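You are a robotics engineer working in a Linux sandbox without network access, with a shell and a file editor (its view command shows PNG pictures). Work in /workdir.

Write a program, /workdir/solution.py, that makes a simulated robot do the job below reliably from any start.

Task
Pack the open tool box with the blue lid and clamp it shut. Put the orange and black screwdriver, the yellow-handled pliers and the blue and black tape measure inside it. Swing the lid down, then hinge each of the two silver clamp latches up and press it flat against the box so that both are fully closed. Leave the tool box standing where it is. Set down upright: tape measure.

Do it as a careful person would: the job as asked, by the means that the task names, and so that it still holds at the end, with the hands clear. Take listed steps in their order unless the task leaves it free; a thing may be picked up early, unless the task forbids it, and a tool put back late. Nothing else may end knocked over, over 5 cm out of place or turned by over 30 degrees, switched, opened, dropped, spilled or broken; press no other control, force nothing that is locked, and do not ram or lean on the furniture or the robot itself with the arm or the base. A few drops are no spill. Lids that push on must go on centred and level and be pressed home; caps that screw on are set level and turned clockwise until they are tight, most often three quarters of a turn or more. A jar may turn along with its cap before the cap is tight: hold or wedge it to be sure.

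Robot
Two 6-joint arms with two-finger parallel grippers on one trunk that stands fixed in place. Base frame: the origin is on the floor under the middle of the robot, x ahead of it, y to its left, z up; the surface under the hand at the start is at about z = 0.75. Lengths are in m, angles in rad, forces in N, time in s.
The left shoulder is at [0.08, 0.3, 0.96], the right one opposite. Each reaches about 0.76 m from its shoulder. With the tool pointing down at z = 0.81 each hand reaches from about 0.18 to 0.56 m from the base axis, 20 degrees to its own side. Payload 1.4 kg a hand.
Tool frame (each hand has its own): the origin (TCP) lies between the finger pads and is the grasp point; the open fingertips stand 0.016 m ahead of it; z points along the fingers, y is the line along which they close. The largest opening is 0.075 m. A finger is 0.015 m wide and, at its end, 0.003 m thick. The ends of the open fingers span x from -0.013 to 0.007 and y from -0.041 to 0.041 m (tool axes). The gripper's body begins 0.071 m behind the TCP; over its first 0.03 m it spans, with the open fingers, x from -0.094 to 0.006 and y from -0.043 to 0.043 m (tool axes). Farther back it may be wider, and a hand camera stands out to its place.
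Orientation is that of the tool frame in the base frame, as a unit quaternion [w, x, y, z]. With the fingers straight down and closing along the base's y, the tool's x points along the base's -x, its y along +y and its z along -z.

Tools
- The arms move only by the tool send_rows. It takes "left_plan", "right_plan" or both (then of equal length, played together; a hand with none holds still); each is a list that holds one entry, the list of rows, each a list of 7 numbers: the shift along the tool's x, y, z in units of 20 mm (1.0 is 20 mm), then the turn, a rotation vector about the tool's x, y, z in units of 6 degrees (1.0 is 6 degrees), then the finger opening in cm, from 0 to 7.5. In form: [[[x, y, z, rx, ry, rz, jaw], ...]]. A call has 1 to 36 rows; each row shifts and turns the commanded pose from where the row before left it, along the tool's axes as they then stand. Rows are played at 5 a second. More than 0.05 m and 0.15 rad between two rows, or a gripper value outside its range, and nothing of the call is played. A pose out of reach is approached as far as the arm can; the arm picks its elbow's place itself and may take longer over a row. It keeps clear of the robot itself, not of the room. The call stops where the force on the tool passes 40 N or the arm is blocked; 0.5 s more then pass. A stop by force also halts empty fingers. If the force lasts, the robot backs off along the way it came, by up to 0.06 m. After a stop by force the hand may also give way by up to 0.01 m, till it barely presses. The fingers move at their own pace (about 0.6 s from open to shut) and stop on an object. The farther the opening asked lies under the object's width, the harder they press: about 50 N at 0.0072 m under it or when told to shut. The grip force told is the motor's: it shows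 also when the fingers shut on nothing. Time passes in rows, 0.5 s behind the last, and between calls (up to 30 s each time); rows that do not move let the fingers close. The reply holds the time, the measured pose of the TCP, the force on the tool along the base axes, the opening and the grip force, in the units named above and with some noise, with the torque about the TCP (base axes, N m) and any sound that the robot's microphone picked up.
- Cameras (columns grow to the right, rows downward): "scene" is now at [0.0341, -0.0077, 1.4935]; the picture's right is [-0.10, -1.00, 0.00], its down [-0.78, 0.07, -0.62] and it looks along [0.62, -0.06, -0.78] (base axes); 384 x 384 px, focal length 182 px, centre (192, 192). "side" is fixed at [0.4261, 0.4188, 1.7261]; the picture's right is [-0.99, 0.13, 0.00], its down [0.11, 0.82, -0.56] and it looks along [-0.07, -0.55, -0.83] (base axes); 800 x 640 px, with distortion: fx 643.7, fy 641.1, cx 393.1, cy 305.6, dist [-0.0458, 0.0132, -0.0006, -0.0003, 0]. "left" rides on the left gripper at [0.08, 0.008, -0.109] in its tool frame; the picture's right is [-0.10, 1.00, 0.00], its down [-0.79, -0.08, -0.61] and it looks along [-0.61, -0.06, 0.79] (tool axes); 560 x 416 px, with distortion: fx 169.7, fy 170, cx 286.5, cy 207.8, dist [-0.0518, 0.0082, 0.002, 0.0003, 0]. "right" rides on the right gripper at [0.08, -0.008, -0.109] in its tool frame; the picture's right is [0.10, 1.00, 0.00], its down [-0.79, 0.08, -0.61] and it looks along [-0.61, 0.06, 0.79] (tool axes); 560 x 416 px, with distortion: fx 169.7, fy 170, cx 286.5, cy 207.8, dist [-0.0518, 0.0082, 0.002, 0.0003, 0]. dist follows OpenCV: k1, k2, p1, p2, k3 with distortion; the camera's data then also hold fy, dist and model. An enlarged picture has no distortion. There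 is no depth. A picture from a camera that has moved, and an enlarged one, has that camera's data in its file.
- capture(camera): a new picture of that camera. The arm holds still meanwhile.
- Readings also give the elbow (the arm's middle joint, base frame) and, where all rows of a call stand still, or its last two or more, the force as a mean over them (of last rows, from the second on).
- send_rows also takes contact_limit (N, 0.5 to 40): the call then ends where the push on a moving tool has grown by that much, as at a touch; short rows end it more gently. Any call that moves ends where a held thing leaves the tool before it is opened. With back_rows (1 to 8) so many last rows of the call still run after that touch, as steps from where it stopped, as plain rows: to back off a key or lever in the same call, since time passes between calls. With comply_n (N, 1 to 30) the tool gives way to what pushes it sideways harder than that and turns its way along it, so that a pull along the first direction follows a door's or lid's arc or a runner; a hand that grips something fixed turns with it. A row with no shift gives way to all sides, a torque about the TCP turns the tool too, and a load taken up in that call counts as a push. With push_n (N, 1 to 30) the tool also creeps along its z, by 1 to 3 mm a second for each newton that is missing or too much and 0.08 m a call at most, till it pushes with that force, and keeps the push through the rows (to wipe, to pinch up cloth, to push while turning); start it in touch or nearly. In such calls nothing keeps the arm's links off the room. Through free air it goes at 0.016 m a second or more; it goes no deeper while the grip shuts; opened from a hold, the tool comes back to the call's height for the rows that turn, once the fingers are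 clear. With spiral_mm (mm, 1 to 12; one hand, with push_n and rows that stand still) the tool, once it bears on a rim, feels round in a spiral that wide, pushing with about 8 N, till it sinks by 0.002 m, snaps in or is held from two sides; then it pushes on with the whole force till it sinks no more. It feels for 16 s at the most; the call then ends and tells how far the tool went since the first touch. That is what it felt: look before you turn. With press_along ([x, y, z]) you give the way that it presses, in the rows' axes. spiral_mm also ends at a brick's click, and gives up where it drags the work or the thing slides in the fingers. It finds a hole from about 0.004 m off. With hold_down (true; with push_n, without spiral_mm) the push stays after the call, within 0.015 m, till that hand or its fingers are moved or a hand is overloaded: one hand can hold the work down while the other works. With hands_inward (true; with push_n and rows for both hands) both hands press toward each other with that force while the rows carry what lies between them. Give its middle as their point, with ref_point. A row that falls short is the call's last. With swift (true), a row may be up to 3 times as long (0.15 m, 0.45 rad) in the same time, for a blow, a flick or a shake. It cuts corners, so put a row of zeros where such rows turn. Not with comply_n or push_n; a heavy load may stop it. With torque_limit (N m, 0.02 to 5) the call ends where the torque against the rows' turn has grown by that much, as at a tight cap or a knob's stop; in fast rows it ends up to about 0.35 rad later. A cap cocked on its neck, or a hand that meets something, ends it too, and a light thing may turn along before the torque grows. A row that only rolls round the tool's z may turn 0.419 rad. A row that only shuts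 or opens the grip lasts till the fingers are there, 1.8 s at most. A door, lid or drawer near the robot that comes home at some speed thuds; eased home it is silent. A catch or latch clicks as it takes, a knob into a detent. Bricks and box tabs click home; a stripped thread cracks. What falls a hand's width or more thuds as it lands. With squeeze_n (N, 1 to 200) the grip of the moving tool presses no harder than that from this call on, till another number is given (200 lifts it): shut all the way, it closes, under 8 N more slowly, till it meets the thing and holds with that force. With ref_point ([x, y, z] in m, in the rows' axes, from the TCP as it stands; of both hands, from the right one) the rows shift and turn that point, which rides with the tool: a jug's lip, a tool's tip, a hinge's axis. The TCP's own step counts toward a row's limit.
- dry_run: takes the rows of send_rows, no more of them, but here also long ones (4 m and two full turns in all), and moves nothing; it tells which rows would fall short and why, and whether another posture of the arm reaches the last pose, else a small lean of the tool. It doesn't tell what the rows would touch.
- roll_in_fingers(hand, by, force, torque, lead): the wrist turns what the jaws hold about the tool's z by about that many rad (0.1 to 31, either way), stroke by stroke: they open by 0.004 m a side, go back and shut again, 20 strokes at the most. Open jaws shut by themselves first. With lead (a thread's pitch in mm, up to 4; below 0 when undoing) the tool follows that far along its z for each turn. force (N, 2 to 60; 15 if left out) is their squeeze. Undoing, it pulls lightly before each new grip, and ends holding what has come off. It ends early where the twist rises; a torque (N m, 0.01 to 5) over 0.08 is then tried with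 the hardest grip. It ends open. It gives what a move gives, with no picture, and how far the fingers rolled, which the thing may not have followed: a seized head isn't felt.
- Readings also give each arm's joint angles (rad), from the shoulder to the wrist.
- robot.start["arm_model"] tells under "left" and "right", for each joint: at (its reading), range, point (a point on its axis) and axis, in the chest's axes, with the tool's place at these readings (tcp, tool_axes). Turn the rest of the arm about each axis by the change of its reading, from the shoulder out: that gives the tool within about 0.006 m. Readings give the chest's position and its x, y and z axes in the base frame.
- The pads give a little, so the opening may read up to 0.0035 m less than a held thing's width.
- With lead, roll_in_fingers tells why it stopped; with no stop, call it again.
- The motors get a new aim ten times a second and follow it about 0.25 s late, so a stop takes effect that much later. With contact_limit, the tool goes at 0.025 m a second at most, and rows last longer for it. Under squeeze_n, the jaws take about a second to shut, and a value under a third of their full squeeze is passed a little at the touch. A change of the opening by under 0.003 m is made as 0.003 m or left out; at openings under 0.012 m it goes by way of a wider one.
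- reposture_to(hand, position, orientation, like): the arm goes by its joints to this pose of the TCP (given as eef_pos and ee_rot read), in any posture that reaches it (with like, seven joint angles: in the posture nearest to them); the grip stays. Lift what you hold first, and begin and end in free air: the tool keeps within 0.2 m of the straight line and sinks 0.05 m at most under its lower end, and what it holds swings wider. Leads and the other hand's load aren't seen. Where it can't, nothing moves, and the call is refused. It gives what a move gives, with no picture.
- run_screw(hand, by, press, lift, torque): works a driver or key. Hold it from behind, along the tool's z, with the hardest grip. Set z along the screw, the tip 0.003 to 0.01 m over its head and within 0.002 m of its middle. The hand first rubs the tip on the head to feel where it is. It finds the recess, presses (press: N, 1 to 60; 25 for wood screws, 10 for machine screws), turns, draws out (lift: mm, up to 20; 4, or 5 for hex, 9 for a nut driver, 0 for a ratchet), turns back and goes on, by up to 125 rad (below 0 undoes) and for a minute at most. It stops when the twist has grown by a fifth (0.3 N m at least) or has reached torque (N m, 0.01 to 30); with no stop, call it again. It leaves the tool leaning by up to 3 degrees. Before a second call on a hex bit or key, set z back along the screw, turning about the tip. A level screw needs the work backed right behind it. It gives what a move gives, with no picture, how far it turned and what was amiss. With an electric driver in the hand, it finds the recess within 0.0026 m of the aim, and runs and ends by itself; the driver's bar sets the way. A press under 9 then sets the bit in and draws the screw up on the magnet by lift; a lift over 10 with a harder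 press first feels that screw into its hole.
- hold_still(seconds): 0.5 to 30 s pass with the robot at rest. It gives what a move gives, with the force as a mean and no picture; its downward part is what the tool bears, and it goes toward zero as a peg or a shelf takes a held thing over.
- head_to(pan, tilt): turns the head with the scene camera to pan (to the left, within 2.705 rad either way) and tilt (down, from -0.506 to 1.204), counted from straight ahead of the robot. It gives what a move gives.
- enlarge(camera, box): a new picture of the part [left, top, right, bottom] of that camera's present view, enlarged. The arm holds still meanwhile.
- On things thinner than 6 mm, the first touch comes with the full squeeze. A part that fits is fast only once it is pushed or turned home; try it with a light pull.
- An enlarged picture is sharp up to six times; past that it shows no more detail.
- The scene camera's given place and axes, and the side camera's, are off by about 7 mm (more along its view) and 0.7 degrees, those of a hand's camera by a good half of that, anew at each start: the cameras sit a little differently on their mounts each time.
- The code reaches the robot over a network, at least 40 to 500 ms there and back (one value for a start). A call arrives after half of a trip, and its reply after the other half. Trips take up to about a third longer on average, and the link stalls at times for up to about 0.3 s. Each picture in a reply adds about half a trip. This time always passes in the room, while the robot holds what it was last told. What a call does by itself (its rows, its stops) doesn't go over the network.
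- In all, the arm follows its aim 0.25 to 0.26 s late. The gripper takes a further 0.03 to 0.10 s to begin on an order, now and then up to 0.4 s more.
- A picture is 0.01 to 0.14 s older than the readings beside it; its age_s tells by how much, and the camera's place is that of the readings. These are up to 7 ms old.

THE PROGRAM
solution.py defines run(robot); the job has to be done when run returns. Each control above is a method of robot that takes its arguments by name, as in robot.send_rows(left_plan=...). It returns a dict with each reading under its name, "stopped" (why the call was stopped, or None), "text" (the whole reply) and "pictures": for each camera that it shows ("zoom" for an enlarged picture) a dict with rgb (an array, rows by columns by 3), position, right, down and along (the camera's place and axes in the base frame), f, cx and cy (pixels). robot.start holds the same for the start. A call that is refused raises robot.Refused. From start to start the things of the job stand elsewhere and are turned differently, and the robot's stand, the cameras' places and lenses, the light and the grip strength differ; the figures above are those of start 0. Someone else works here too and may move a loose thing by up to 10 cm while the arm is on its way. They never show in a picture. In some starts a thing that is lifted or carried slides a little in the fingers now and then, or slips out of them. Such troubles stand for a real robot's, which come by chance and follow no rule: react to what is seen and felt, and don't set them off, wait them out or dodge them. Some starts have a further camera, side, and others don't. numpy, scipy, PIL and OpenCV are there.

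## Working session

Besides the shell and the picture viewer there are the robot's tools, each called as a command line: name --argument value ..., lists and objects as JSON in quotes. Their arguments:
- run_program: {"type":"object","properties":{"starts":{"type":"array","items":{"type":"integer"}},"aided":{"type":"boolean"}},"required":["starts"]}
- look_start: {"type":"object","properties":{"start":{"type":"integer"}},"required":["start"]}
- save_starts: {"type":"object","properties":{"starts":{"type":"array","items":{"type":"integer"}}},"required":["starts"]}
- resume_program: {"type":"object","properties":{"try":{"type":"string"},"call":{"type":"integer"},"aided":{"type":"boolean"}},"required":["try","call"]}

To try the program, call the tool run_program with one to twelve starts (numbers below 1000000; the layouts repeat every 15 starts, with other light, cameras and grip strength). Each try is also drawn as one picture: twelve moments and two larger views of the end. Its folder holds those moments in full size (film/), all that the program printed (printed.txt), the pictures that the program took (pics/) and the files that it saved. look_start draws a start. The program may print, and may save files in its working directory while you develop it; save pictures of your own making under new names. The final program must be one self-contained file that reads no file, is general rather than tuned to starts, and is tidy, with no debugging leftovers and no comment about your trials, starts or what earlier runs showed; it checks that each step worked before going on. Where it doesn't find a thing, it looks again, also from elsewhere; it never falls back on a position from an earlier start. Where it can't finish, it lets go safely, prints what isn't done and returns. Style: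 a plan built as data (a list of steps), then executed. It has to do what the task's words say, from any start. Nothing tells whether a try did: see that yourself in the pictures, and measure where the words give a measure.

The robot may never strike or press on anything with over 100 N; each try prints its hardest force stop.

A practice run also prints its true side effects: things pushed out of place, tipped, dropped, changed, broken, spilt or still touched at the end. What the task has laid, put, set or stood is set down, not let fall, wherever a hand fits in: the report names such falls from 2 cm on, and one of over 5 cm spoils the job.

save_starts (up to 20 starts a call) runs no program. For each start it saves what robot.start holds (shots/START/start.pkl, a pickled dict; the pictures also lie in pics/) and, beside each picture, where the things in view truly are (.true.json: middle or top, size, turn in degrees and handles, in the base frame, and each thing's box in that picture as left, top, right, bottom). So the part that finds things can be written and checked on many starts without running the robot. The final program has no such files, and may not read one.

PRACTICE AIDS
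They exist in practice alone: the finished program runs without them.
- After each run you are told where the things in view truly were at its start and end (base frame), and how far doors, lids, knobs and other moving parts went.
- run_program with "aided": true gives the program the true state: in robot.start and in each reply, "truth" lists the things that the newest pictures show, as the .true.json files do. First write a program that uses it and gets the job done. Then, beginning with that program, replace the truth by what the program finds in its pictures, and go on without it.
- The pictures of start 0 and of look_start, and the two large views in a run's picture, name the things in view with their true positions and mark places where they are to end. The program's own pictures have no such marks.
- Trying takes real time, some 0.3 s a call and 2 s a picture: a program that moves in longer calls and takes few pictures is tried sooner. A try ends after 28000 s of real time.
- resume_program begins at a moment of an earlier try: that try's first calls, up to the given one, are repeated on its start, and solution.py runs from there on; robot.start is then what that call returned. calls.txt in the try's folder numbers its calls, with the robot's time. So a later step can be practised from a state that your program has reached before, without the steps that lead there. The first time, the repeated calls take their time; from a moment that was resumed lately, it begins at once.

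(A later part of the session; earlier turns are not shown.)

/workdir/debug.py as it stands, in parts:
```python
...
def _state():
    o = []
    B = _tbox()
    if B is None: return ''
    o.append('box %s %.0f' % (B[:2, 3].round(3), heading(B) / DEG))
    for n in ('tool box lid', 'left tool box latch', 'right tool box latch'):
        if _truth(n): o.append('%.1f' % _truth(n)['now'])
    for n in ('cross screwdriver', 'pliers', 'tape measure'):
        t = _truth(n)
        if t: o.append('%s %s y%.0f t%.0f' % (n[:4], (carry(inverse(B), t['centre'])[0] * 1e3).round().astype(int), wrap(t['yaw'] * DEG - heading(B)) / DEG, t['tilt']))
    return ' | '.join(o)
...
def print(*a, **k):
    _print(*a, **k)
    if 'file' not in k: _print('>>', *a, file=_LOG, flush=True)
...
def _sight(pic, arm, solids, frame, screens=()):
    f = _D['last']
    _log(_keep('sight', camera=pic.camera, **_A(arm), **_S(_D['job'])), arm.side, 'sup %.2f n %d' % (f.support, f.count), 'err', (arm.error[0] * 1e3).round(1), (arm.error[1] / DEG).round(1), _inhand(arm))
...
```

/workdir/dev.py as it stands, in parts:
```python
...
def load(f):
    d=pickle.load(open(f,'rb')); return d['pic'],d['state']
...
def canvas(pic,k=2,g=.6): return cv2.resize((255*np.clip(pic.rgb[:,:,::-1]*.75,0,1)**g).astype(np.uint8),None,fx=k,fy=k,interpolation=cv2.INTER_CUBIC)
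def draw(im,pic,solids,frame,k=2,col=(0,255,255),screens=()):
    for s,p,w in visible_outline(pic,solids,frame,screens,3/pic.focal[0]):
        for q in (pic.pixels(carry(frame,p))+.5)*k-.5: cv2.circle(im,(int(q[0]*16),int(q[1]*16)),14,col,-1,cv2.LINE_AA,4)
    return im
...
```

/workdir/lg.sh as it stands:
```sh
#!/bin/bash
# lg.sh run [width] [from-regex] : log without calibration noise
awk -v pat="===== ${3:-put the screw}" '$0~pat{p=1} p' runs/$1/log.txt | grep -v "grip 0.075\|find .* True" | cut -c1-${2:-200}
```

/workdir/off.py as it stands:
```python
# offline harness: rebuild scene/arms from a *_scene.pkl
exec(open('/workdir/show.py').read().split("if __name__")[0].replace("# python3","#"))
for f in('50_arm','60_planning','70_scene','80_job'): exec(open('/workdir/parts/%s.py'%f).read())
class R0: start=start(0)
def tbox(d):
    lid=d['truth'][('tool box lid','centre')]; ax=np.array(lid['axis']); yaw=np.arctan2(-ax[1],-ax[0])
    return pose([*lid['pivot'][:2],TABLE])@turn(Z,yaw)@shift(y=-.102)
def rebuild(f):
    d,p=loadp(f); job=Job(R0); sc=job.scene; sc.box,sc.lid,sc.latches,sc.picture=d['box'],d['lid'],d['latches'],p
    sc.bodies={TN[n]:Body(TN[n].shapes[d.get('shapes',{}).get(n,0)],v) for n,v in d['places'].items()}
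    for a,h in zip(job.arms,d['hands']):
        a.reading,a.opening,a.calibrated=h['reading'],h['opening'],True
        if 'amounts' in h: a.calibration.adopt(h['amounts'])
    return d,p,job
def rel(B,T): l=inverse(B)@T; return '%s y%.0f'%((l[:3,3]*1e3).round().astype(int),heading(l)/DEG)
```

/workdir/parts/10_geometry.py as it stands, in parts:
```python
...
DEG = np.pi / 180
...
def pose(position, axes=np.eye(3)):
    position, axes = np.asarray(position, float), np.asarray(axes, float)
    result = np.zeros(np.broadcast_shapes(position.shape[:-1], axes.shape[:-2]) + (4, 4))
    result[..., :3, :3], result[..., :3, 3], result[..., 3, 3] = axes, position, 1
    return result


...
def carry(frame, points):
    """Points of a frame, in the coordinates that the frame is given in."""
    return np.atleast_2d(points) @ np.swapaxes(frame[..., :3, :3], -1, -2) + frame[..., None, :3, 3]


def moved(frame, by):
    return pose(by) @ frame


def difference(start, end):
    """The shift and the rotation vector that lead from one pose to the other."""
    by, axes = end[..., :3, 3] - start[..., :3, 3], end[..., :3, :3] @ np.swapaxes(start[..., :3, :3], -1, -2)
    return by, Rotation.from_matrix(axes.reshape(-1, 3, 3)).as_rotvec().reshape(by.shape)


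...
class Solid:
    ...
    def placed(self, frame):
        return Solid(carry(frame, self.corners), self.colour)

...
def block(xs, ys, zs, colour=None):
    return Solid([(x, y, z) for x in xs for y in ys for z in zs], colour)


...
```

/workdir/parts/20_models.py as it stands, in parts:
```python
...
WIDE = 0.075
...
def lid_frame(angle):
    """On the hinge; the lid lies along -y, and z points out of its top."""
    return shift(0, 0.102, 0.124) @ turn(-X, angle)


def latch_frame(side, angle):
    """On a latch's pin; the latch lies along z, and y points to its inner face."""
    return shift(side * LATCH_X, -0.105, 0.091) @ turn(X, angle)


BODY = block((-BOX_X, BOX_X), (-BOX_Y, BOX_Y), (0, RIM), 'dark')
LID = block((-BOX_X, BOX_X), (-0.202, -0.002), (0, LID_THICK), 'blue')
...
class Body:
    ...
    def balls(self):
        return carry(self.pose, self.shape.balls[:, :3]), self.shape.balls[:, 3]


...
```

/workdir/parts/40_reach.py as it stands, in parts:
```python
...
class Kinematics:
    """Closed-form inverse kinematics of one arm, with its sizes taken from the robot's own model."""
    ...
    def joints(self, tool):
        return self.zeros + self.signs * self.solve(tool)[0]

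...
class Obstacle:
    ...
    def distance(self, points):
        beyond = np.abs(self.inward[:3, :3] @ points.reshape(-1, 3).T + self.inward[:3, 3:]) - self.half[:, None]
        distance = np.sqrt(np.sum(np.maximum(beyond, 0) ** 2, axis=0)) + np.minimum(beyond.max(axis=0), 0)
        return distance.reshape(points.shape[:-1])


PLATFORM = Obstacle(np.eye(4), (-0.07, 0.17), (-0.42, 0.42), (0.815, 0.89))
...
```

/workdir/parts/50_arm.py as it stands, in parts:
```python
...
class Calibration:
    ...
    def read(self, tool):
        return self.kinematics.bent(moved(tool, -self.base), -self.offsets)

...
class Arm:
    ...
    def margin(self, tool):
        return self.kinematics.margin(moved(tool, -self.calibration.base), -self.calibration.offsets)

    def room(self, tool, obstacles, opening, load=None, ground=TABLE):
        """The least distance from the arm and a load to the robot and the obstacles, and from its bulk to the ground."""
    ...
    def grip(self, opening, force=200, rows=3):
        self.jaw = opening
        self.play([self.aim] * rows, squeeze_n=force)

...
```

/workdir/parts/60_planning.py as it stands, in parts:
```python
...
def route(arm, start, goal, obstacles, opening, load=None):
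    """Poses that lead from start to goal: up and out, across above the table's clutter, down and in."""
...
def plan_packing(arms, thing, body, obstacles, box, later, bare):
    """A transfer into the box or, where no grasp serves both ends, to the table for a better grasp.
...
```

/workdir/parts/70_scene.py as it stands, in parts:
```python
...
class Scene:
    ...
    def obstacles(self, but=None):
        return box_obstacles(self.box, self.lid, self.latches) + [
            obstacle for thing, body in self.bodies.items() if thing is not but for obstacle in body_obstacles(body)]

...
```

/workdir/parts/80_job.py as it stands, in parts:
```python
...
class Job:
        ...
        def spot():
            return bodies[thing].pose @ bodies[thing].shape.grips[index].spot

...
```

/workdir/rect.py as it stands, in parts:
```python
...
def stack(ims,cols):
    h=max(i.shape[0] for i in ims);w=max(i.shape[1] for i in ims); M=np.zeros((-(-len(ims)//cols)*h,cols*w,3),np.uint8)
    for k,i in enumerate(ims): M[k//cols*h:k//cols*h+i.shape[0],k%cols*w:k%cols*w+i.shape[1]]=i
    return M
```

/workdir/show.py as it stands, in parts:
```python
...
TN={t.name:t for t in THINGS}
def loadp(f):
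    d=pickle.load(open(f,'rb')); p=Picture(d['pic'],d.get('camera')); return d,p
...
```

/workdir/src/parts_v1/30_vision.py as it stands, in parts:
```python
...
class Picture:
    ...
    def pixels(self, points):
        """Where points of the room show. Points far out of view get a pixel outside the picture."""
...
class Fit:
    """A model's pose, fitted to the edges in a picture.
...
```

```bash
cd /workdir && export OMP_NUM_THREADS=1 OPENBLAS_NUM_THREADS=1; ./lg.sh 022_start6 220 | head -120; cat show.py | head -60
```

```text
[46 151s] ===== put the screwdriver in the box
[46 151s] PLAN screwdriver grip 0 right rating 0.89 z [-0.51 -0.47 -0.72] y [ 0.49 -0.85  0.2 ] rest [111  30   4] y172
[48 169s] 022_sight.pkl right sup 0.73 n 82 err [ 0.7 -1.3 -2.8] [-0.1  0.1  0.1] 
[48 169s]   follow True sup 0.86 n 77 0 [-230 -151    0] y-88
[51 173s] 023_sight.pkl right sup 0.82 n 38 err [-0.2 -2.7 -2. ] [-0.1 -0.1 -0.1] 
[51 173s]   follow True sup 0.69 n 49 0 [-232 -153    0] y-85
[59 182s]   lowered mm [0.7 0.6 0.6] deg [ 0.5 -0.  -0.3] aim-read [-2. -1. -3.] F [-3.1 -2.   3.7] fz [2, -4, -1, 1, 2, 2, 14, 4]
[60 186s]   grip 0 12 -> 0.0286
[61 188s]   grip 0 200 -> 0.0281
[63 190s] 024_sight.pkl right sup 0.76 n 34 err [-0.3 -3.3 -2.1] [-0.2 -0.1 -0.1] INHAND off [ -7. -13.  -2.] tilt 1 vs 1 yaw -107 vs -99
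[65 197s] 025_sight.pkl right sup 0.00 n 0 err [0. 0. 0.] [0. 0. 0.] INHAND off [-7.  4. -1.] tilt 5 vs 5 yaw 121 vs 128
[69 201s] 026_sight.pkl right sup 0.00 n 0 err [0. 0. 0.] [0. 0. 0.] INHAND off [-7.  4.  1.] tilt 6 vs 7 yaw 121 vs 128
[78 211s]   lowered mm [ 5.8  0.1 -0. ] deg [ 0.1 -1.6 -0.2] aim-read [-3. -1. -9.] F [-1.7 -0.2  2.9] fz [2, -3, 0, 3, 1, -1, 5, 5, 3]
[79 213s]   grip 0.05 200 -> 0.0500
[83 222s] 027_scene.pkl box [ 0.525 -0.157] -44.6 lid 105 
      TRUE box [ 0.516 -0.163] -45 | 105.0 | 90.0 | 90.0 | cros [71 53 19] y167 t22 | plie [-238  200    8] y-90 t1 | tape [-231    1   33] y-90 t1
[83 222s] ===== put the pliers in the box
[83 222s] PLAN pliers grip 2 left rating 0.75 z [-0.13  0.31 -0.94] y [-0.04 -0.95 -0.31] rest [-228 -148    3] y145
[85 251s] 028_sight.pkl left sup 0.90 n 40 err [ 3.  -1.2  3.6] [ 0.2 -0.   0.1] 
[85 251s]   follow True sup 0.94 n 95 0 [-233  196    0] y-89
[88 256s] 029_sight.pkl left sup 1.00 n 33 err [ 1.6 -1.   4.4] [0.1 0.  0. ] 
[88 256s]   follow True sup 0.84 n 80 0 [-235  190    0] y-91
[97 267s]   lowered mm [-0.2 -0.5  2.3] deg [ 0.1  0.2 -0.2] aim-read [  1.  -0. -12.] F [-4.9  2.3  5.7] fz [2, 1, 0, 2, 2, 3, 4, 8, 6]
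[98 270s]   grip 0 12 -> 0.0149
[99 271s]   grip 0 200 -> 0.0143
[101 273s] 030_sight.pkl left sup 0.59 n 34 err [-0.  -0.8  1.6] [-0.  0. -0.] INHAND off [1. 5. 0.] tilt 3 vs 2 yaw -135 vs -125
[103 280s] 031_sight.pkl left sup 0.62 n 47 err [ 1.4  2.4 -0.2] [ 0.1 -0.1  0. ] INHAND off [-5. 13. -0.] tilt 18 vs 17 yaw 88 vs 100
[107 285s] 032_sight.pkl left sup 0.37 n 43 err [0. 0. 0.] [0. 0. 0.] INHAND off [-5.  9. -1.] tilt 9 vs 7 yaw 89 vs 101
[115 294s]   lowered mm [-0.8  0.4  2.8] deg [ 0.2  0.3 -0.2] aim-read [ 1. -0. -5.] F [0.2 1.7 0.7] fz [0, -1, -1, -1, -1, 1, 3, 1]
[116 296s]   grip 0.028 200 -> 0.0281
[120 308s] 033_scene.pkl box [ 0.526 -0.157] -44.6 lid 105 
      TRUE box [ 0.516 -0.163] -45 | 105.0 | 90.0 | 90.0 | cros [71 53 19] y167 t22 | plie [-225 -145    8] y134 t1 | tape [-231    1   33] y-90 t1
[120 308s] ===== put the pliers in the box
[120 308s] PLAN pliers grip 0 right rating 0.96 z [-0.48 -0.09 -0.87] y [-0.13  0.99 -0.02] rest [ 34 -10   4] y171
[122 320s] 034_sight.pkl right sup 0.67 n 70 err [-1.4  0.1 -0.8] [ 0. -0.  0.] 
[122 320s]   follow True sup 0.97 n 105 0 [-237 -151    0] y134
[124 325s] 035_sight.pkl right sup 0.56 n 32 err [-0.3  0.1 -0.6] [-0.   0.  -0.1] 
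[124 325s]   follow True sup 0.95 n 106 0 [-237 -150    0] y134
[125 328s] TEXT right hand out of reach, approached as far as the arm can: row 1 (row 1: the arm would meet the robot's body; short by 0.008 m and 0.017 rad)
[126 329s] TEXT right hand out of reach, approached as far as the arm can: row 1 (row 1: the arm would meet the robot's body; short by 0.005 m and 0.017 rad)
[127 330s] TEXT right hand out of reach, approached as far as the arm can: row 1 (row 1: the arm would meet the robot's body; short by 0.005 m and 0.017 rad)
[128 331s] TEXT right hand out of reach, approached as far as the arm can: row 1 (row 1: the arm would meet the robot's body; short by 0.004 m and 0.017 rad)
[130 333s] TEXT right hand out of reach, approached as far as the arm can: row 1 (row 1: the arm would meet the robot's body; short by 0.007 m and 0.0 rad)
[131 334s] TEXT right hand out of reach, approached as far as the arm can: row 1 (row 1: the arm would meet the robot's body; short by 0.007 m and 0.0 rad)
[132 335s] TEXT right hand out of reach, approached as far as the arm can: row 1 (row 1: the arm would meet the robot's body; short by 0.006 m and 0.0 rad)
[133 336s]   lowered mm [ 4.7 -1.9 33.3] deg [ 0.6  0.1 -1.1] aim-read [-33.  13. -33.] F [ 0.7  1.8 -2.4] fz [1, 2, 2, 2, 2, 2, 1, 1, -2]
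>> While trying to put the pliers in the box: the fingers do not get down beside the pliers.
[137 348s] 036_scene.pkl box [ 0.525 -0.157] -44.6 lid 105 
      TRUE box [ 0.516 -0.163] -45 | 105.0 | 90.0 | 90.0 | cros [71 53 19] y167 t22 | plie [-225 -145    8] y134 t1 | tape [-231    1   33] y-90 t1
[137 348s] ===== put the pliers in the box
[137 348s] PLAN pliers grip 0 right rating 0.94 z [-0.48 -0.11 -0.87] y [-0.12  0.99 -0.06] rest [40 -9  4] y170
[139 361s] 037_sight.pkl right sup 0.92 n 89 err [ 1.4 -1.4  0.3] [-0.  -0.1 -0. ] 
[139 361s]   follow True sup 1.00 n 98 0 [-233 -151    0] y134
[145 370s] 038_sight.pkl right sup 0.79 n 39 err [ 2.3 -1.1 -2.2] [-0.1 -0.  -0.1] 
[145 370s]   follow True sup 0.96 n 103 0 [-233 -149    0] y134
[146 373s] TEXT right hand out of reach, approached as far as the arm can: row 1 (row 1: the arm would meet the robot's body; short by 0.01 m and 0.017 rad)
[150 377s] TEXT right hand out of reach, approached as far as the arm can: row 1 (row 1: the arm would meet the robot's body; short by 0.006 m and 0.0 rad)
[151 378s] TEXT right hand out of reach, approached as far as the arm can: row 1 (row 1: the arm would meet the robot's body; short by 0.006 m and 0.0 rad)
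[152 379s] TEXT right hand out of reach, approached as far as the arm can: row 1 (row 1: the arm would meet the robot's body; short by 0.007 m and 0.0 rad)
[153 380s] TEXT right hand out of reach, approached as far as the arm can: row 1 (row 1: the arm would meet the robot's body; short by 0.006 m and 0.0 rad)
[154 381s] TEXT right hand out of reach, approached as far as the arm can: row 1 (row 1: the arm would meet the robot's body; short by 0.005 m and 0.0 rad)
[154 381s]   lowered mm [ 1.6  0.5 33.2] deg [ 0.7 -0.2 -0.3] aim-read [-34.  13. -62.] F [ 0.5  1.4 -0.3] fz [0, 0, -1, 0, 1, 0, 0, -1, 0]
>> While trying to put the pliers in the box: the fingers do not get down beside the pliers.
[158 393s] 039_scene.pkl box [ 0.525 -0.157] -44.6 lid 105 
      TRUE box [ 0.516 -0.163] -45 | 105.0 | 90.0 | 90.0 | cros [71 53 19] y167 t22 | plie [-225 -145    8] y134 t1 | tape [-231    1   33] y-90 t1
[158 393s] ===== put the pliers in the box
[158 393s] PLAN pliers grip 0 right rating 0.91 z [-0.45 -0.1  -0.89] y [-0.11  0.99 -0.05] rest [ 41 -10   4] y167
[160 406s] 040_sight.pkl right sup 0.94 n 86 err [ 0.8 -1.7 -0.3] [-0.1 -0.1  0. ] 
[160 406s]   follow True sup 0.99 n 104 0 [-233 -151    0] y134
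[166 415s] 041_sight.pkl right sup 0.78 n 36 err [ 1.8 -1.4 -1.8] [-0.  -0.1 -0. ] 
[166 415s]   follow True sup 0.97 n 105 0 [-233 -150    0] y135
[167 418s] TEXT right hand out of reach, approached as far as the arm can: row 1 (row 1: the arm would meet the robot's body; short by 0.004 m and 0.017 rad)
[172 423s] TEXT right hand out of reach, approached as far as the arm can: row 1 (row 1: the arm would meet the robot's body; short by 0.004 m and 0.0 rad)
[173 424s] TEXT right hand out of reach, approached as far as the arm can: row 1 (row 1: the arm would meet the robot's body; short by 0.007 m and 0.0 rad)
[174 425s] TEXT right hand out of reach, approached as far as the arm can: row 1 (row 1: the arm would meet the robot's body; short by 0.007 m and 0.0 rad)
[175 426s]   lowered mm [ 5.3  1.6 50.4] deg [ 0.4 -0.3 -0.1] aim-read [-45.  12. -80.] F [ 1.3  1.4 -0.2] fz [2, 1, 1, 0, 2, 2, 2, 2, 0]
>> While trying to put the pliers in the box: the fingers do not get down beside the pliers.
[179 438s] 042_scene.pkl box [ 0.525 -0.157] -44.6 lid 105 
      TRUE box [ 0.516 -0.163] -45 | 105.0 | 90.0 | 90.0 | cros [71 53 19] y167 t22 | plie [-225 -145    8] y134 t1 | tape [-231    1   33] y-90 t1
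[179 438s] ===== put the pliers in the box
[179 438s] PLAN pliers grip 0 right rating 0.96 z [-0.47 -0.11 -0.88] y [-0.13  0.99 -0.05] rest [27 -9  4] y171
[180 446s] TEXT right hand out of reach, approached as far as the arm can: row 3 (row 3: joint 4 at its end (1 is at the shoulder); short by 0.013 m and 0.035 rad)
[181 446s] 043_sight.pkl right sup 0.82 n 175 err [ 0.1 -0.3  1.3] [ 0.2 -0.2  0. ] 
[181 446s]   follow False sup 0.00 n 0 0 [-232 -150    0] y133
>> While trying to put the pliers in the box: the hand does not find the pliers in the place expected.
[182 450s] TEXT right hand out of reach, approached as far as the arm can: row 9 (row 9: joint 4 at its end (1 is at the shoulder); short by 0.03 m and 0.105 rad)
[185 453s] 044_scene.pkl box [ 0.525 -0.157] -44.6 lid 105 
      TRUE box [ 0.516 -0.163] -45 | 105.0 | 90.0 | 90.0 | cros [71 53 19] y167 t22 | plie [-225 -145    8] y134 t1 | tape [-231    1   33] y-90 t1
[185 453s] ===== put the pliers in the box
[185 453s] PLAN pliers grip 0 right rating 0.96 z [-0.48 -0.07 -0.87] y [-0.14  0.99 -0.01] rest [ 24 -10   4] y171
[186 460s] TEXT right hand out of reach, approached as far as the arm can: row 1 (row 1: joint 4 at its end (1 is at the shoulder); short by 0.015 m and 0.07 rad)
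[187 462s] TEXT right hand out of reach, approached as far as the arm can: row 6 (row 6: joint 4 at its end (1 is at the shoulder); short by 0.017 m and 0.052 rad)
[188 462s] 045_sight.pkl right sup 0.94 n 126 err [ 0.6 -0.6  1.6] [ 0.1 -0.2 -0.1] 
[188 462s]   follow False sup 0.00 n 0 0 [-232 -150    0] y133
>> While trying to put the pliers in the box: the hand does not find the pliers in the place expected.
[189 465s] TEXT right hand out of reach, approached as far as the arm can: row 6 (row 6: joint 4 at its end (1 is at the shoulder); short by 0.011 m and 0.035 rad)
[192 468s] 046_scene.pkl box [ 0.525 -0.157] -44.6 lid 105 
      TRUE box [ 0.516 -0.163] -45 | 105.0 | 90.0 | 90.0 | cros [71 53 19] y167 t22 | plie [-225 -145    8] y134 t1 | tape [-231    1   33] y-90 t1
>> Not done: put the pliers in the box; put the tape measure in the box; swing the lid down; hinge the left latch up; press the left latch flat; hinge the right latch up; press the right latch flat.
[192 468s] END box [ 0.516 -0.163] -45 | 105.0 | 90.0 | 90.0 | cros [71 53 19] y167 t22 | plie [-225 -145    8] y134 t1 | tape [-231    1   33] y-90 t1
# python3 show.py out cols k file.pkl...   overlays of believed models
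from dev import *
TN={t.name:t for t in THINGS}
def loadp(f):
    d=pickle.load(open(f,'rb')); p=Picture(d['pic'],d.get('camera')); return d,p
def overlay(f,k):
    d,p=loadp(f); im=canvas(p,k,.5)
    if 'box' in d:
        sc=hand_screens(d['tool'],d['opening']) if 'tool' in d else []
        draw(im,p,tool_box(d['lid'],d['latches']),d['box'],k,screens=sc)
        for n,pl in d['places'].items(): draw(im,p,TN[n].shapes[d.get('shapes',{}).get(n,0)].solids,pl,k,(0,255,0),sc)
    if 'tool' in d:
        p.camera=d['tool']@d['mount']; draw(im,p,fingers(d['opening']),d['tool'],k,(255,0,255))
    cv2.putText(im,f.split('/')[-1][:-4],(5,16),0,.6,(0,0,255),2); return im
if __name__=='__main__':
    cv2.imwrite(sys.argv[1],stack([overlay(f,float(sys.argv[3])) for f in sys.argv[4:]],int(sys.argv[2])))
```

```bash
cd /workdir && export OMP_NUM_THREADS=1 OPENBLAS_NUM_THREADS=1; ls runs/022_start6 | head -80 | tr '\n' ' '; sed -n 170,186p runs/022_start6/calls.txt | cut -c1-200; cat > t8.py <<'E'
exec(open('off.py').read())
import pickle,re
st=R0.start; k=Kinematics(st['arm_model']['right'],np.array(st['chest position']))
for n in ('035','041','043','045'):
    d=pickle.load(open(f'runs/022_start6/{n}_sight.pkl','rb'))
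    for nm,T in (('true',d['tool']),('read',d['reading'])):
      for dz in (0,-.02,-.04):
        T2=moved(T,dz*Z)
        c,r=k.balls(T2,WIDE); dist=PLATFORM.distance(c)-r; i=dist.argmin()
        print(n,nm,dz,'%.3f'%dist[i],i,c[i].round(3),T2[:3,3].round(3),T2[:3,2].round(2),T2[:3,0].round(2),k.joints(T2).round(2))
print(k.low,k.high)
print(st['arm_model']['right'])
E
python3 t8.py
```

```text
001_scene.pkl 002_scene.pkl 003_scene.pkl 004_learn.pkl 005_learn.pkl 006_learn.pkl 007_learn.pkl 008_learn.pkl 009_learn.pkl 010_learn.pkl 011_scene.pkl 012_scene.pkl 013_learn.pkl 014_learn.pkl 015_learn.pkl 016_learn.pkl 017_learn.pkl 018_learn.pkl 019_learn.pkl 020_scene.pkl 021_scene.pkl 022_sight.pkl 023_sight.pkl 024_sight.pkl 025_sight.pkl 026_sight.pkl 027_scene.pkl 028_sight.pkl 029_sight.pkl 030_sight.pkl 031_sight.pkl 032_sight.pkl 033_scene.pkl 034_sight.pkl 035_sight.pkl 036_scene.pkl 037_sight.pkl 038_sight.pkl 039_scene.pkl 040_sight.pkl 041_sight.pkl 042_scene.pkl 043_sight.pkl 044_scene.pkl 045_sight.pkl 046_scene.pkl calls.txt film film.png log.txt pics printed.txt solution.py 170 420.9 s send_rows
171 422.0 s send_rows
172 423.0 s send_rows
173 424.0 s send_rows
174 425.1 s send_rows
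175 426.1 s send_rows
176 428.9 s send_rows
177 436.9 s send_rows
178 438.5 s send_rows
179 438.9 s enlarge
180 446.2 s send_rows
181 446.6 s capture
182 450.2 s send_rows
183 451.2 s send_rows
184 452.7 s send_rows
185 453.0 s enlarge
186 460.1 s send_rows
035 true 0 0.010 35 [0.195 0.001 0.823] [ 0.256 -0.087  0.809] [ 0.07 -0.47 -0.88] [ 0.08 -0.88  0.47] [ 1.07  0.76  1.68  1.1   1.86 -0.54]
035 true -0.02 0.012 34 [ 0.197 -0.015  0.812] [ 0.256 -0.087  0.789] [ 0.07 -0.47 -0.88] [ 0.08 -0.88  0.47] [ 1.07  0.81  1.69  1.05  1.86 -0.54]
035 true -0.04 0.015 32 [ 0.199 -0.047  0.809] [ 0.256 -0.087  0.769] [ 0.07 -0.47 -0.88] [ 0.08 -0.88  0.47] [ 1.07  0.86  1.7   0.99  1.86 -0.54]
035 read 0 -0.007 35 [0.178 0.008 0.821] [ 0.238 -0.081  0.805] [ 0.12 -0.42 -0.9 ] [ 0.03 -0.9   0.43] [ 1.13  0.71  1.77  1.02  1.86 -0.45]
035 read -0.02 -0.006 33 [ 0.179 -0.025  0.816] [ 0.238 -0.081  0.785] [ 0.12 -0.42 -0.9 ] [ 0.03 -0.9   0.43] [ 1.13  0.76  1.78  0.96  1.86 -0.45]
035 read -0.04 -0.004 31 [ 0.18  -0.058  0.812] [ 0.238 -0.081  0.765] [ 0.12 -0.42 -0.9 ] [ 0.03 -0.9   0.43] [ 1.13  0.81  1.78  0.9   1.86 -0.45]
041 true 0 0.014 35 [0.199 0.    0.852] [ 0.259 -0.088  0.837] [ 0.09 -0.45 -0.89] [ 0.06 -0.89  0.46] [ 1.06  0.68  1.68  1.16  1.87 -0.53]
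041 true -0.02 0.014 35 [0.199 0.    0.832] [ 0.259 -0.088  0.817] [ 0.09 -0.45 -0.89] [ 0.06 -0.89  0.46] [ 1.06  0.72  1.7   1.1   1.87 -0.53]
041 true -0.04 0.014 35 [0.199 0.    0.812] [ 0.259 -0.088  0.797] [ 0.09 -0.45 -0.89] [ 0.06 -0.89  0.46] [ 1.06  0.77  1.71  1.04  1.87 -0.53]
041 read 0 -0.006 35 [0.179 0.008 0.851] [ 0.239 -0.08   0.836] [ 0.13 -0.41 -0.9 ] [ 0.01 -0.91  0.41] [ 1.13  0.63  1.76  1.09  1.87 -0.44]
041 read -0.02 -0.006 35 [0.179 0.008 0.831] [ 0.239 -0.08   0.816] [ 0.13 -0.41 -0.9 ] [ 0.01 -0.91  0.41] [ 1.13  0.67  1.78  1.03  1.87 -0.44]
041 read -0.04 -0.006 34 [ 0.179 -0.008  0.819] [ 0.239 -0.08   0.796] [ 0.13 -0.41 -0.9 ] [ 0.01 -0.91  0.41] [ 1.13  0.72  1.79  0.97  1.87 -0.44]
043 true 0 0.244 0 [ 0.323 -0.527  1.051] [ 0.332 -0.493  1.072] [ 0.31  0.13 -0.94] [-0.91  0.31 -0.26] [-0.72  0.32  1.07  1.59  1.26 -0.4 ]
043 true -0.02 0.230 49 [ 0.214 -0.48   1.139] [ 0.332 -0.493  1.052] [ 0.31  0.13 -0.94] [-0.91  0.31 -0.26] [-0.72  0.28  1.21  1.49  1.26 -0.4 ]
043 true -0.04 0.211 49 [ 0.214 -0.48   1.119] [ 0.332 -0.493  1.032] [ 0.31  0.13 -0.94] [-0.91  0.31 -0.26] [-0.72  0.26  1.32  1.4   1.26 -0.4 ]
043 read 0 0.241 18 [ 0.33  -0.468  1.067] [ 0.317 -0.506  1.074] [ 0.34  0.07 -0.94] [-0.9   0.32 -0.3 ] [-0.77  0.26  1.15  1.53  1.28 -0.42]
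043 read -0.02 0.227 18 [ 0.33  -0.468  1.047] [ 0.317 -0.506  1.054] [ 0.34  0.07 -0.94] [-0.9   0.32 -0.3 ] [-0.77  0.22  1.27  1.44  1.28 -0.42]
043 read -0.04 0.208 49 [ 0.198 -0.486  1.117] [ 0.317 -0.506  1.034] [ 0.34  0.07 -0.94] [-0.9   0.32 -0.3 ] [-0.77  0.2   1.38  1.35  1.28 -0.42]
045 true 0 0.204 0 [ 0.198 -0.562  1.038] [ 0.218 -0.537  1.063] [ 0.41  0.08 -0.91] [-0.69  0.68 -0.25] [-1.16  0.15  1.35  1.55  1.15 -0.42]
045 true -0.02 0.188 18 [ 0.244 -0.505  1.044] [ 0.218 -0.537  1.043] [ 0.41  0.08 -0.91] [-0.69  0.68 -0.25] [-1.16  0.12  1.46  1.47  1.15 -0.42]
045 true -0.04 0.172 18 [ 0.244 -0.505  1.024] [ 0.218 -0.537  1.023] [ 0.41  0.08 -0.91] [-0.69  0.68 -0.25] [-1.16  0.11  1.56  1.39  1.15 -0.42]
045 read 0 0.205 18 [ 0.225 -0.523  1.061] [ 0.198 -0.554  1.063] [ 0.4   0.02 -0.91] [-0.68  0.68 -0.28] [-1.24  0.14  1.36  1.53  1.17 -0.47]
045 read -0.02 0.188 18 [ 0.225 -0.523  1.041] [ 0.198 -0.554  1.043] [ 0.4   0.02 -0.91] [-0.68  0.68 -0.28] [-1.24  0.11  1.46  1.44  1.17 -0.47]
045 read -0.04 0.173 18 [ 0.225 -0.523  1.021] [ 0.198 -0.554  1.023] [ 0.4   0.02 -0.91] [-0.68  0.68 -0.28] [-1.24  0.1   1.56  1.36  1.17 -0.47]
[-2.5831 -1.5359  0.0349 -1.5359  0.0349 -2.0595] [3.0194 2.0595 3.0543 1.5359 3.1067 2.0595]
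{'at': [-0.00436, 0.4681, 0.0, 1.62822, 1.04824, 1.57725, -0.00524], 'range': [[-2.58309, 3.01942], [-1.53589, 2.05949], [0.0, 0.0], [0.03491, 3.05433], [-1.53589, 1.53589], [0.03491, 3.10669], [-2.05949, 2.05949]], 'point': [[0.06, -0.3, -0.0409], [0.08, -0.3001, 0.0], [0.08, -0.3001, 0.0], [0.1991, -0.3006, 0.2356], [0.4411, -0.3016, 0.1646], [0.4804, -0.3018, 0.0905], [0.4408, -0.3019, 0.0553]], 'axis': [[0.0, 0.0, 1.0], [0.0043, 1.0, 0.0], [0.0, 0.0, 0.0], [0.0043, 1.0, 0.0], [0.0043, 1.0, 0.0], [-1.0, 0.0043, 0.0028], [-0.0028, -0.0064, -1.0]], 'slides': [False, False, False, False, False, False, False], 'tcp': [0.3965, -0.3028, -0.0755], 'tool_axes': [[-1.0, -0.0009, 0.0028], [-0.0009, 1.0, -0.0064], [-0.0028, -0.0064, -1.0]]}
```

```bash
cd /workdir && export OMP_NUM_THREADS=1 OPENBLAS_NUM_THREADS=1; cat > t8.py <<'E'
exec(open('off.py').read())
import time
d,p,job=rebuild('runs/022_start6/042_scene.pkl'); sc=job.scene; arm=job.arms[1]
th=TN['pliers']
print(arm.pose.round(3), arm.calibration.offsets/DEG, arm.calibration.base)
T=plan_packing(job.arms,th,sc.bodies[th],sc.obstacles(th),sc.box,[TN['tape measure']],sc.bare)
goal=moved(sc.bodies[th].pose@T.grip.spot@T.grasp,HOVER*Z)
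for i in range(4):
    t=time.time(); path=route(arm,arm.pose,goal,sc.obstacles(),T.grip.opening); print(time.time()-t)
    print(np.column_stack([path[:,:3,3],arm.margin(path),arm.room(path,sc.obstacles(),T.grip.opening),arm.kinematics.joints(path)]).round(3)[::2])
E
python3 t8.py
```

```text
[[-0.95   0.143  0.278  0.346]
 [ 0.17   0.982  0.075 -0.446]
 [-0.263  0.119 -0.957  1.042]
 [ 0.     0.     0.     1.   ]] [-0.4594  0.2202  0.3918  3.1036 -1.1048 -2.2069] [ 0.0239  0.0059 -0.    ]
0.309173583984375
[[ 0.348 -0.434  1.042  0.221  0.219 -0.494  0.156  1.395  1.367  1.38  -0.313]
 [ 0.353 -0.411  1.043  0.257  0.219 -0.412  0.113  1.445  1.331  1.417 -0.237]
 [ 0.357 -0.388  1.043  0.286  0.216 -0.326  0.08   1.482  1.301  1.458 -0.158]
 [ 0.354 -0.378  1.045  0.251  0.218 -0.234  0.072  1.476  1.339  1.511 -0.423]
 [ 0.345 -0.353  1.044  0.24   0.206 -0.089  0.012  1.55   1.347  1.581 -0.633]
 [ 0.326 -0.303  1.037  0.239  0.179  0.164 -0.076  1.679  1.34   1.674 -0.736]
 [ 0.296 -0.228  1.024  0.222  0.146  0.547 -0.097  1.769  1.349  1.776 -0.701]
 [ 0.26  -0.138  1.008  0.2    0.111  0.952  0.042  1.724  1.374  1.84  -0.631]
 [ 0.257 -0.119  0.928  0.391  0.052  1.005  0.246  1.84   1.197  1.854 -0.575]
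 [ 0.254 -0.1    0.848  0.54   0.011  1.047  0.535  1.822  1.067  1.856 -0.53 ]]
0.31114673614501953
[[ 0.344 -0.436  1.042  0.247  0.217 -0.481  0.123  1.432  1.341  1.425 -0.311]
 [ 0.339 -0.416  1.042  0.32   0.214 -0.365  0.022  1.546  1.268  1.561 -0.228]
 [ 0.335 -0.395  1.042  0.367  0.209 -0.232 -0.053  1.634  1.221  1.712 -0.139]
 [ 0.331 -0.376  1.043  0.352  0.201 -0.117 -0.088  1.675  1.232  1.743 -0.365]
 [ 0.324 -0.345  1.041  0.33   0.185  0.048 -0.138  1.742  1.247  1.786 -0.541]
 [ 0.309 -0.295  1.034  0.291  0.163  0.303 -0.174  1.813  1.276  1.845 -0.624]
 [ 0.289 -0.227  1.023  0.244  0.139  0.639 -0.133  1.836  1.316  1.898 -0.613]
 [ 0.264 -0.146  1.009  0.215  0.113  0.962  0.02   1.763  1.352  1.912 -0.608]
 [ 0.26  -0.124  0.929  0.4    0.053  1.01   0.236  1.862  1.184  1.896 -0.559]
 [ 0.255 -0.102  0.849  0.543  0.011  1.048  0.533  1.829  1.063  1.869 -0.524]]
0.31700801849365234
[[ 0.347 -0.441  1.043  0.261  0.215 -0.501  0.128  1.428  1.325  1.398 -0.325]
 [ 0.35  -0.43   1.043  0.377  0.207 -0.431  0.028  1.545  1.207  1.479 -0.277]
 [ 0.354 -0.419  1.044  0.484  0.199 -0.352 -0.061  1.653  1.098  1.574 -0.232]
 [ 0.339 -0.365  1.04   0.43   0.201 -0.136 -0.143  1.736  1.145  1.633 -0.376]
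 [ 0.322 -0.31   1.035  0.367  0.181  0.121 -0.186  1.79   1.203  1.7   -0.472]
 [ 0.302 -0.254  1.028  0.302  0.155  0.406 -0.177  1.814  1.263  1.759 -0.529]
 [ 0.28  -0.196  1.019  0.248  0.131  0.691 -0.11   1.8    1.319  1.792 -0.574]
 [ 0.255 -0.138  1.009  0.206  0.11   0.944  0.014  1.735  1.369  1.795 -0.646]
 [ 0.254 -0.119  0.929  0.399  0.051  1.001  0.226  1.852  1.19   1.828 -0.585]
 [ 0.253 -0.1    0.849  0.544  0.012  1.046  0.527  1.828  1.062  1.848 -0.533]]
0.30788636207580566
[[ 0.344 -0.445  1.042  0.206  0.218 -0.533  0.17   1.38   1.381  1.363 -0.35 ]
 [ 0.341 -0.443  1.042  0.217  0.216 -0.532  0.145  1.409  1.368  1.362 -0.349]
 [ 0.337 -0.44   1.042  0.227  0.215 -0.531  0.121  1.437  1.356  1.362 -0.348]
 [ 0.332 -0.398  1.027  0.284  0.196 -0.334  0.02   1.602  1.298  1.459 -0.514]
 [ 0.323 -0.349  1.012  0.33   0.168 -0.088 -0.07   1.758  1.249  1.569 -0.63 ]
 [ 0.307 -0.291  0.996  0.352  0.138  0.225 -0.124  1.885  1.221  1.686 -0.674]
 [ 0.286 -0.224  0.981  0.35   0.108  0.591 -0.09   1.94   1.22   1.79  -0.656]
 [ 0.261 -0.15   0.965  0.334  0.078  0.933  0.056  1.89   1.24   1.855 -0.649]
 [ 0.258 -0.126  0.903  0.473  0.034  0.995  0.282  1.911  1.118  1.862 -0.584]
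 [ 0.254 -0.102  0.84   0.564  0.008  1.044  0.554  1.835  1.044  1.858 -0.532]]
```

```bash
cd /workdir && export OMP_NUM_THREADS=1 OPENBLAS_NUM_THREADS=1; ls runs/022_start7/*latch* runs/022_start12/*latch*; grep -n -A4 -B6 "does not find" runs/022_start10/log.txt runs/022_start12/log.txt | cut -c1-230; cat > t8.py <<'E'
exec(open('off.py').read())
import glob
ims=[]
for s in (7,12):
  for f in sorted(glob.glob(f'runs/022_start{s}/*latch.pkl')):
    d,p=loadp(f); 
    if d['side']==1 and s==7 or d['side']==-1 and s==12:
        im=np.ascontiguousarray(d['pic']['rgb'][:,:,::-1]); im=cv2.resize(im,(300,300))
        t=d['truth'][(('left' if d['side']<0 else 'right')+' tool box latch','centre')]['now']
        cv2.putText(im,'%d %.0f'%(d['side'],t),(5,16),0,.6,(0,0,255),2); ims.append(im)
cv2.imwrite('v/a.png',stack(ims,5))
E
python3 t8.py
```

```text
runs/022_start12/051_latch.pkl
runs/022_start12/052_latch.pkl
runs/022_start12/056_latch.pkl
runs/022_start12/057_latch.pkl
runs/022_start12/061_latch.pkl
runs/022_start12/062_latch.pkl
runs/022_start12/066_latch.pkl
runs/022_start12/067_latch.pkl
runs/022_start12/071_latch.pkl
runs/022_start12/072_latch.pkl
runs/022_start7/049_latch.pkl
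runs/022_start7/050_latch.pkl
runs/022_start7/054_latch.pkl
runs/022_start7/055_latch.pkl
runs/022_start7/059_latch.pkl
runs/022_start7/060_latch.pkl
runs/022_start7/064_latch.pkl
runs/022_start7/065_latch.pkl
runs/022_start7/069_latch.pkl
runs/022_start7/070_latch.pkl
runs/022_start10/log.txt-91-[126 288s]   find pliers True sup 0.95 n 104 (0, '[-230 -225    0] y142')
runs/022_start10/log.txt-92-[126 288s]   find tape measure True sup 0.60 n 100 (0, '[-232   -2    0] y-90')
runs/022_start10/log.txt-93-[126 288s] ===== put the pliers in the box
runs/022_start10/log.txt-94-[126 288s] PLAN pliers grip 0 right rating 1.30 z [-0.32  0.03 -0.95] y [0.02 1.   0.02] rest [ 14 -10   4] y174
runs/022_start10/log.txt-95-[128 301s] 034_sight.pkl right sup 0.88 n 33 err [-1.7  0.2  2.8] [-0.  -0.1 -0.1] 
runs/022_start10/log.txt-96-[128 301s]   follow False sup 0.43 n 91 0 [-262 -262    0] y169
runs/022_start10/log.txt:97:>> While trying to put the pliers in the box: the hand does not find the pliers in the place expected.
runs/022_start10/log.txt-98-[130 310s]   grip 0.075 200 -> 0.0750
runs/022_start10/log.txt-99-[131 310s] 035_scene.pkl box [ 0.595 -0.088] -45.2 lid 105 
runs/022_start10/log.txt-100-      TRUE box [ 0.587 -0.092] -45 | 105.0 | 90.0 | 90.0 | cros [56 53 19] y170 t22 | plie [-266 -285    8] y160 t1 | tape [-231    0   33] y-90 t1
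runs/022_start10/log.txt-101-[131 310s]   find pliers True None (0, '[-270 -292    0] y160')
--
runs/022_start12/log.txt-91-[122 302s]   find pliers True sup 1.00 n 99 (1, '[-234 -259    0] y127')
runs/022_start12/log.txt-92-[122 302s]   find tape measure True sup 0.55 n 97 (0, '[-231   -1    0] y-91')
runs/022_start12/log.txt-93-[122 302s] ===== put the pliers in the box
runs/022_start12/log.txt-94-[122 302s] PLAN pliers grip 0 right rating 0.50 z [-0.46 -0.01 -0.89] y [ 0.03  1.   -0.02] rest [  4 -13   4] y170
runs/022_start12/log.txt-95-[124 332s] 034_sight.pkl right sup 0.60 n 40 err [-0.7  1.2  0.9] [-0. -0. -0.] 
runs/022_start12/log.txt-96-[124 332s]   follow True sup 0.56 n 88 2 [-220 -232    0] y148
runs/022_start12/log.txt:97:>> While trying to put the pliers in the box: the hand does not find the pliers in the place expected.
runs/022_start12/log.txt-98-[126 342s]   grip 0.075 200 -> 0.0748
runs/022_start12/log.txt-99-[127 342s] 035_scene.pkl box [ 0.621 -0.062] -45.1 lid 105 
runs/022_start12/log.txt-100-      TRUE box [ 0.622 -0.056] -45 | 105.0 | 90.0 | 90.0 | cros [-7 47 19] y177 t0 | plie [-192 -182    8] y165 t1 | tape [-231    0   33] y-90 t1
runs/022_start12/log.txt-101-[127 342s]   find pliers True None (6, '[-201 -196    0] y151')
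```

View /workdir/v/a.png

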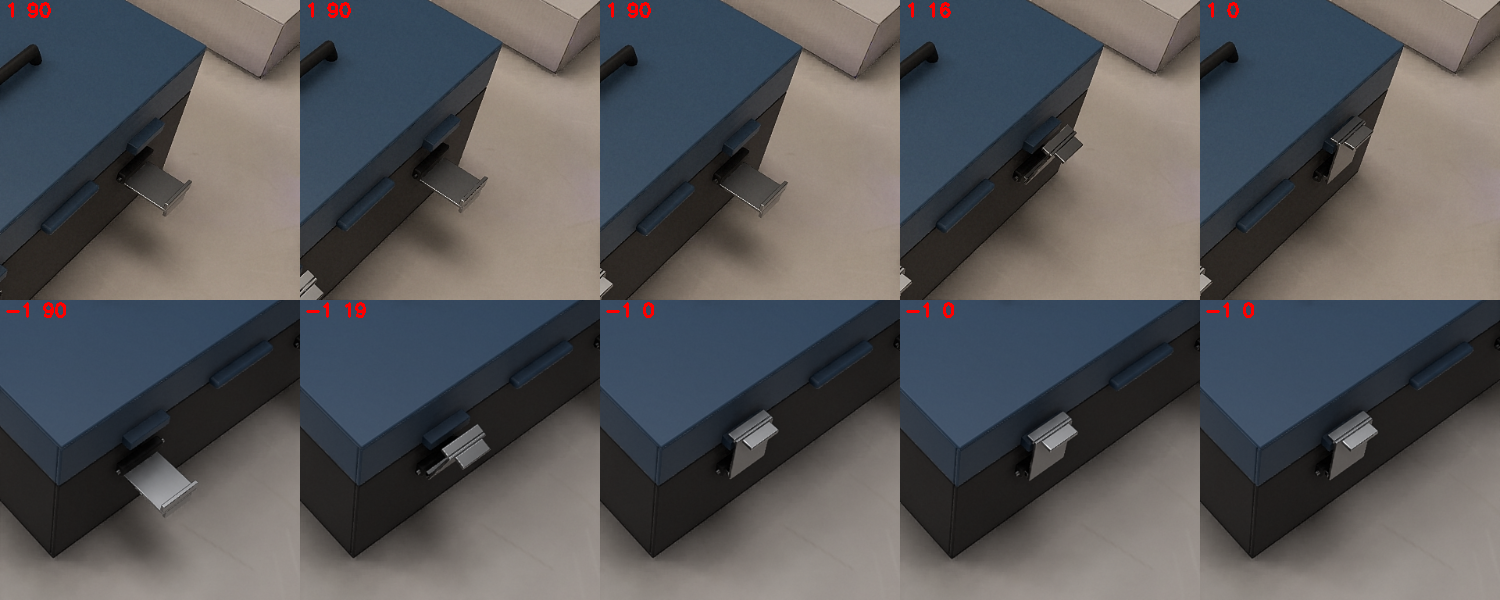

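```bash
cd /workdir && export OMP_NUM_THREADS=1 OPENBLAS_NUM_THREADS=1; for r in runs/0[12]*; do [ -f $r/log.txt ] && echo $r $(grep -A1 "click" $r/log.txt | grep grip | awk '{print $5,$7}' | tr '\n' ';'); done | awk 'NF>1'; cat dev.py | head -50; cat > t8.py <<'E'
exec(open('off.py').read())
import glob
ims=[]
fs=['runs/022_start12/051_latch.pkl','runs/022_start12/056_latch.pkl','runs/022_start12/061_latch.pkl','runs/022_start12/052_latch.pkl','runs/022_start12/067_latch.pkl','runs/022_start12/072_latch.pkl']
PL=[block((-0.02, 0.02), (-0.011, -0.008), (0.004, 0.05), 'light'),block((-0.02, 0.02), (-0.011, 0.0), (0.05, 0.054), 'light'),block((-0.014, 0.014), (-0.022, -0.011), (0.041, 0.045), 'light')]
for f in fs:
    d,p=loadp(f); side=d['side']
    t=d['truth'][(('left' if side<0 else 'right')+' tool box latch','centre')]['now']
    fit=Fit(p,[BODY,LID.placed(lid_frame(0))],d['box'],[.003,.003,.002,0,0,.005],reach=.008)
    print(fit.support,fit.count,difference(d['box'],fit.pose))
    k=3; im=canvas(p,k,.7)
    for s in PL: draw(im,p,[s],fit.pose@latch_frame(side,t*DEG),k)
    c=(p.pixels(carry(fit.pose@latch_frame(side,t*DEG),[0,-.01,.03]))[0]*k).astype(int)
    ims.append(im[c[1]-230:c[1]+230,c[0]-230:c[0]+230])
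cv2.imwrite('v/a.png',stack(ims,3))
E
python3 t8.py
```

```text
runs/018_start1 14 0.0581;26 0.0592;
runs/019_start3 20 0.0589;8 0.0597;
runs/020_start0 33 0.0595;14 0.0601;
runs/020_start5 8 0.0607;14 0.0605;
runs/020_start6 26 0.0586;8 0.0591;
runs/022_start10 26 0.0588;8 0.0601;
runs/022_start12 26 0.0594;33 0.0596;
runs/022_start7 26 0.0587;14 0.0600;
runs/022_start8 20 0.0587;8 0.0600;
runs/022_start9 20 0.0592;20 0.0594;
import pickle,glob,json,sys,time
for _f in ('10_geometry','20_models','30_vision','40_reach'): exec(open('/workdir/parts/%s.py'%_f).read())
from rect import stack
np.set_printoptions(precision=4,suppress=True,linewidth=200)
def load(f):
    d=pickle.load(open(f,'rb')); return d['pic'],d['state']
def tool(st,side):
    w,x,y,z=st[side+'_ee_rot']; return pose(st[side+'_eef_pos'],Rotation.from_quat([x,y,z,w]).as_matrix())
def canvas(pic,k=2,g=.6): return cv2.resize((255*np.clip(pic.rgb[:,:,::-1]*.75,0,1)**g).astype(np.uint8),None,fx=k,fy=k,interpolation=cv2.INTER_CUBIC)
def draw(im,pic,solids,frame,k=2,col=(0,255,255),screens=()):
    for s,p,w in visible_outline(pic,solids,frame,screens,3/pic.focal[0]):
        for q in (pic.pixels(carry(frame,p))+.5)*k-.5: cv2.circle(im,(int(q[0]*16),int(q[1]*16)),14,col,-1,cv2.LINE_AA,4)
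    return im
def planar(x,y,yaw,z=TABLE): return shift(x,y,z)@turn(Z,yaw*DEG)
def dd(a,b):
    s,r=difference(a,b); return 'mm %s deg %s'%((s*1e3).round(1),(r/DEG).round(1))
LAY={0:(.552,-.198),1:(.587,-.092),3:(.622,-.057),5:(.622,-.127),6:(.516,-.163)}
def start(s): return pickle.load(open('/workdir/shots/%d/start.pkl'%s,'rb'))
def kins(s=0):
    st=start(s); return {k:Kinematics(st['arm_model'][k],np.array(st['chest position'])) for k in('left','right')}
0.8863636363636364 44 (array([-0.0007,  0.0002, -0.0002]), array([0.    , 0.    , 0.0001]))
1.0 43 (array([-0.0007,  0.0002, -0.0002]), array([ 0.    ,  0.    , -0.0009]))
0.9183673469387755 49 (array([-0.0007,  0.0003, -0.0002]), array([ 0.    ,  0.    , -0.0007]))
0.7727272727272727 44 (array([ 0.0003, -0.0014,  0.001 ]), array([0.    , 0.    , 0.0027]))
0.7727272727272727 44 (array([ 0.0002, -0.0012,  0.001 ]), array([0.    , 0.    , 0.0006]))
0.7708333333333334 48 (array([ 0.0002, -0.0011,  0.001 ]), array([0.    , 0.    , 0.0016]))
```

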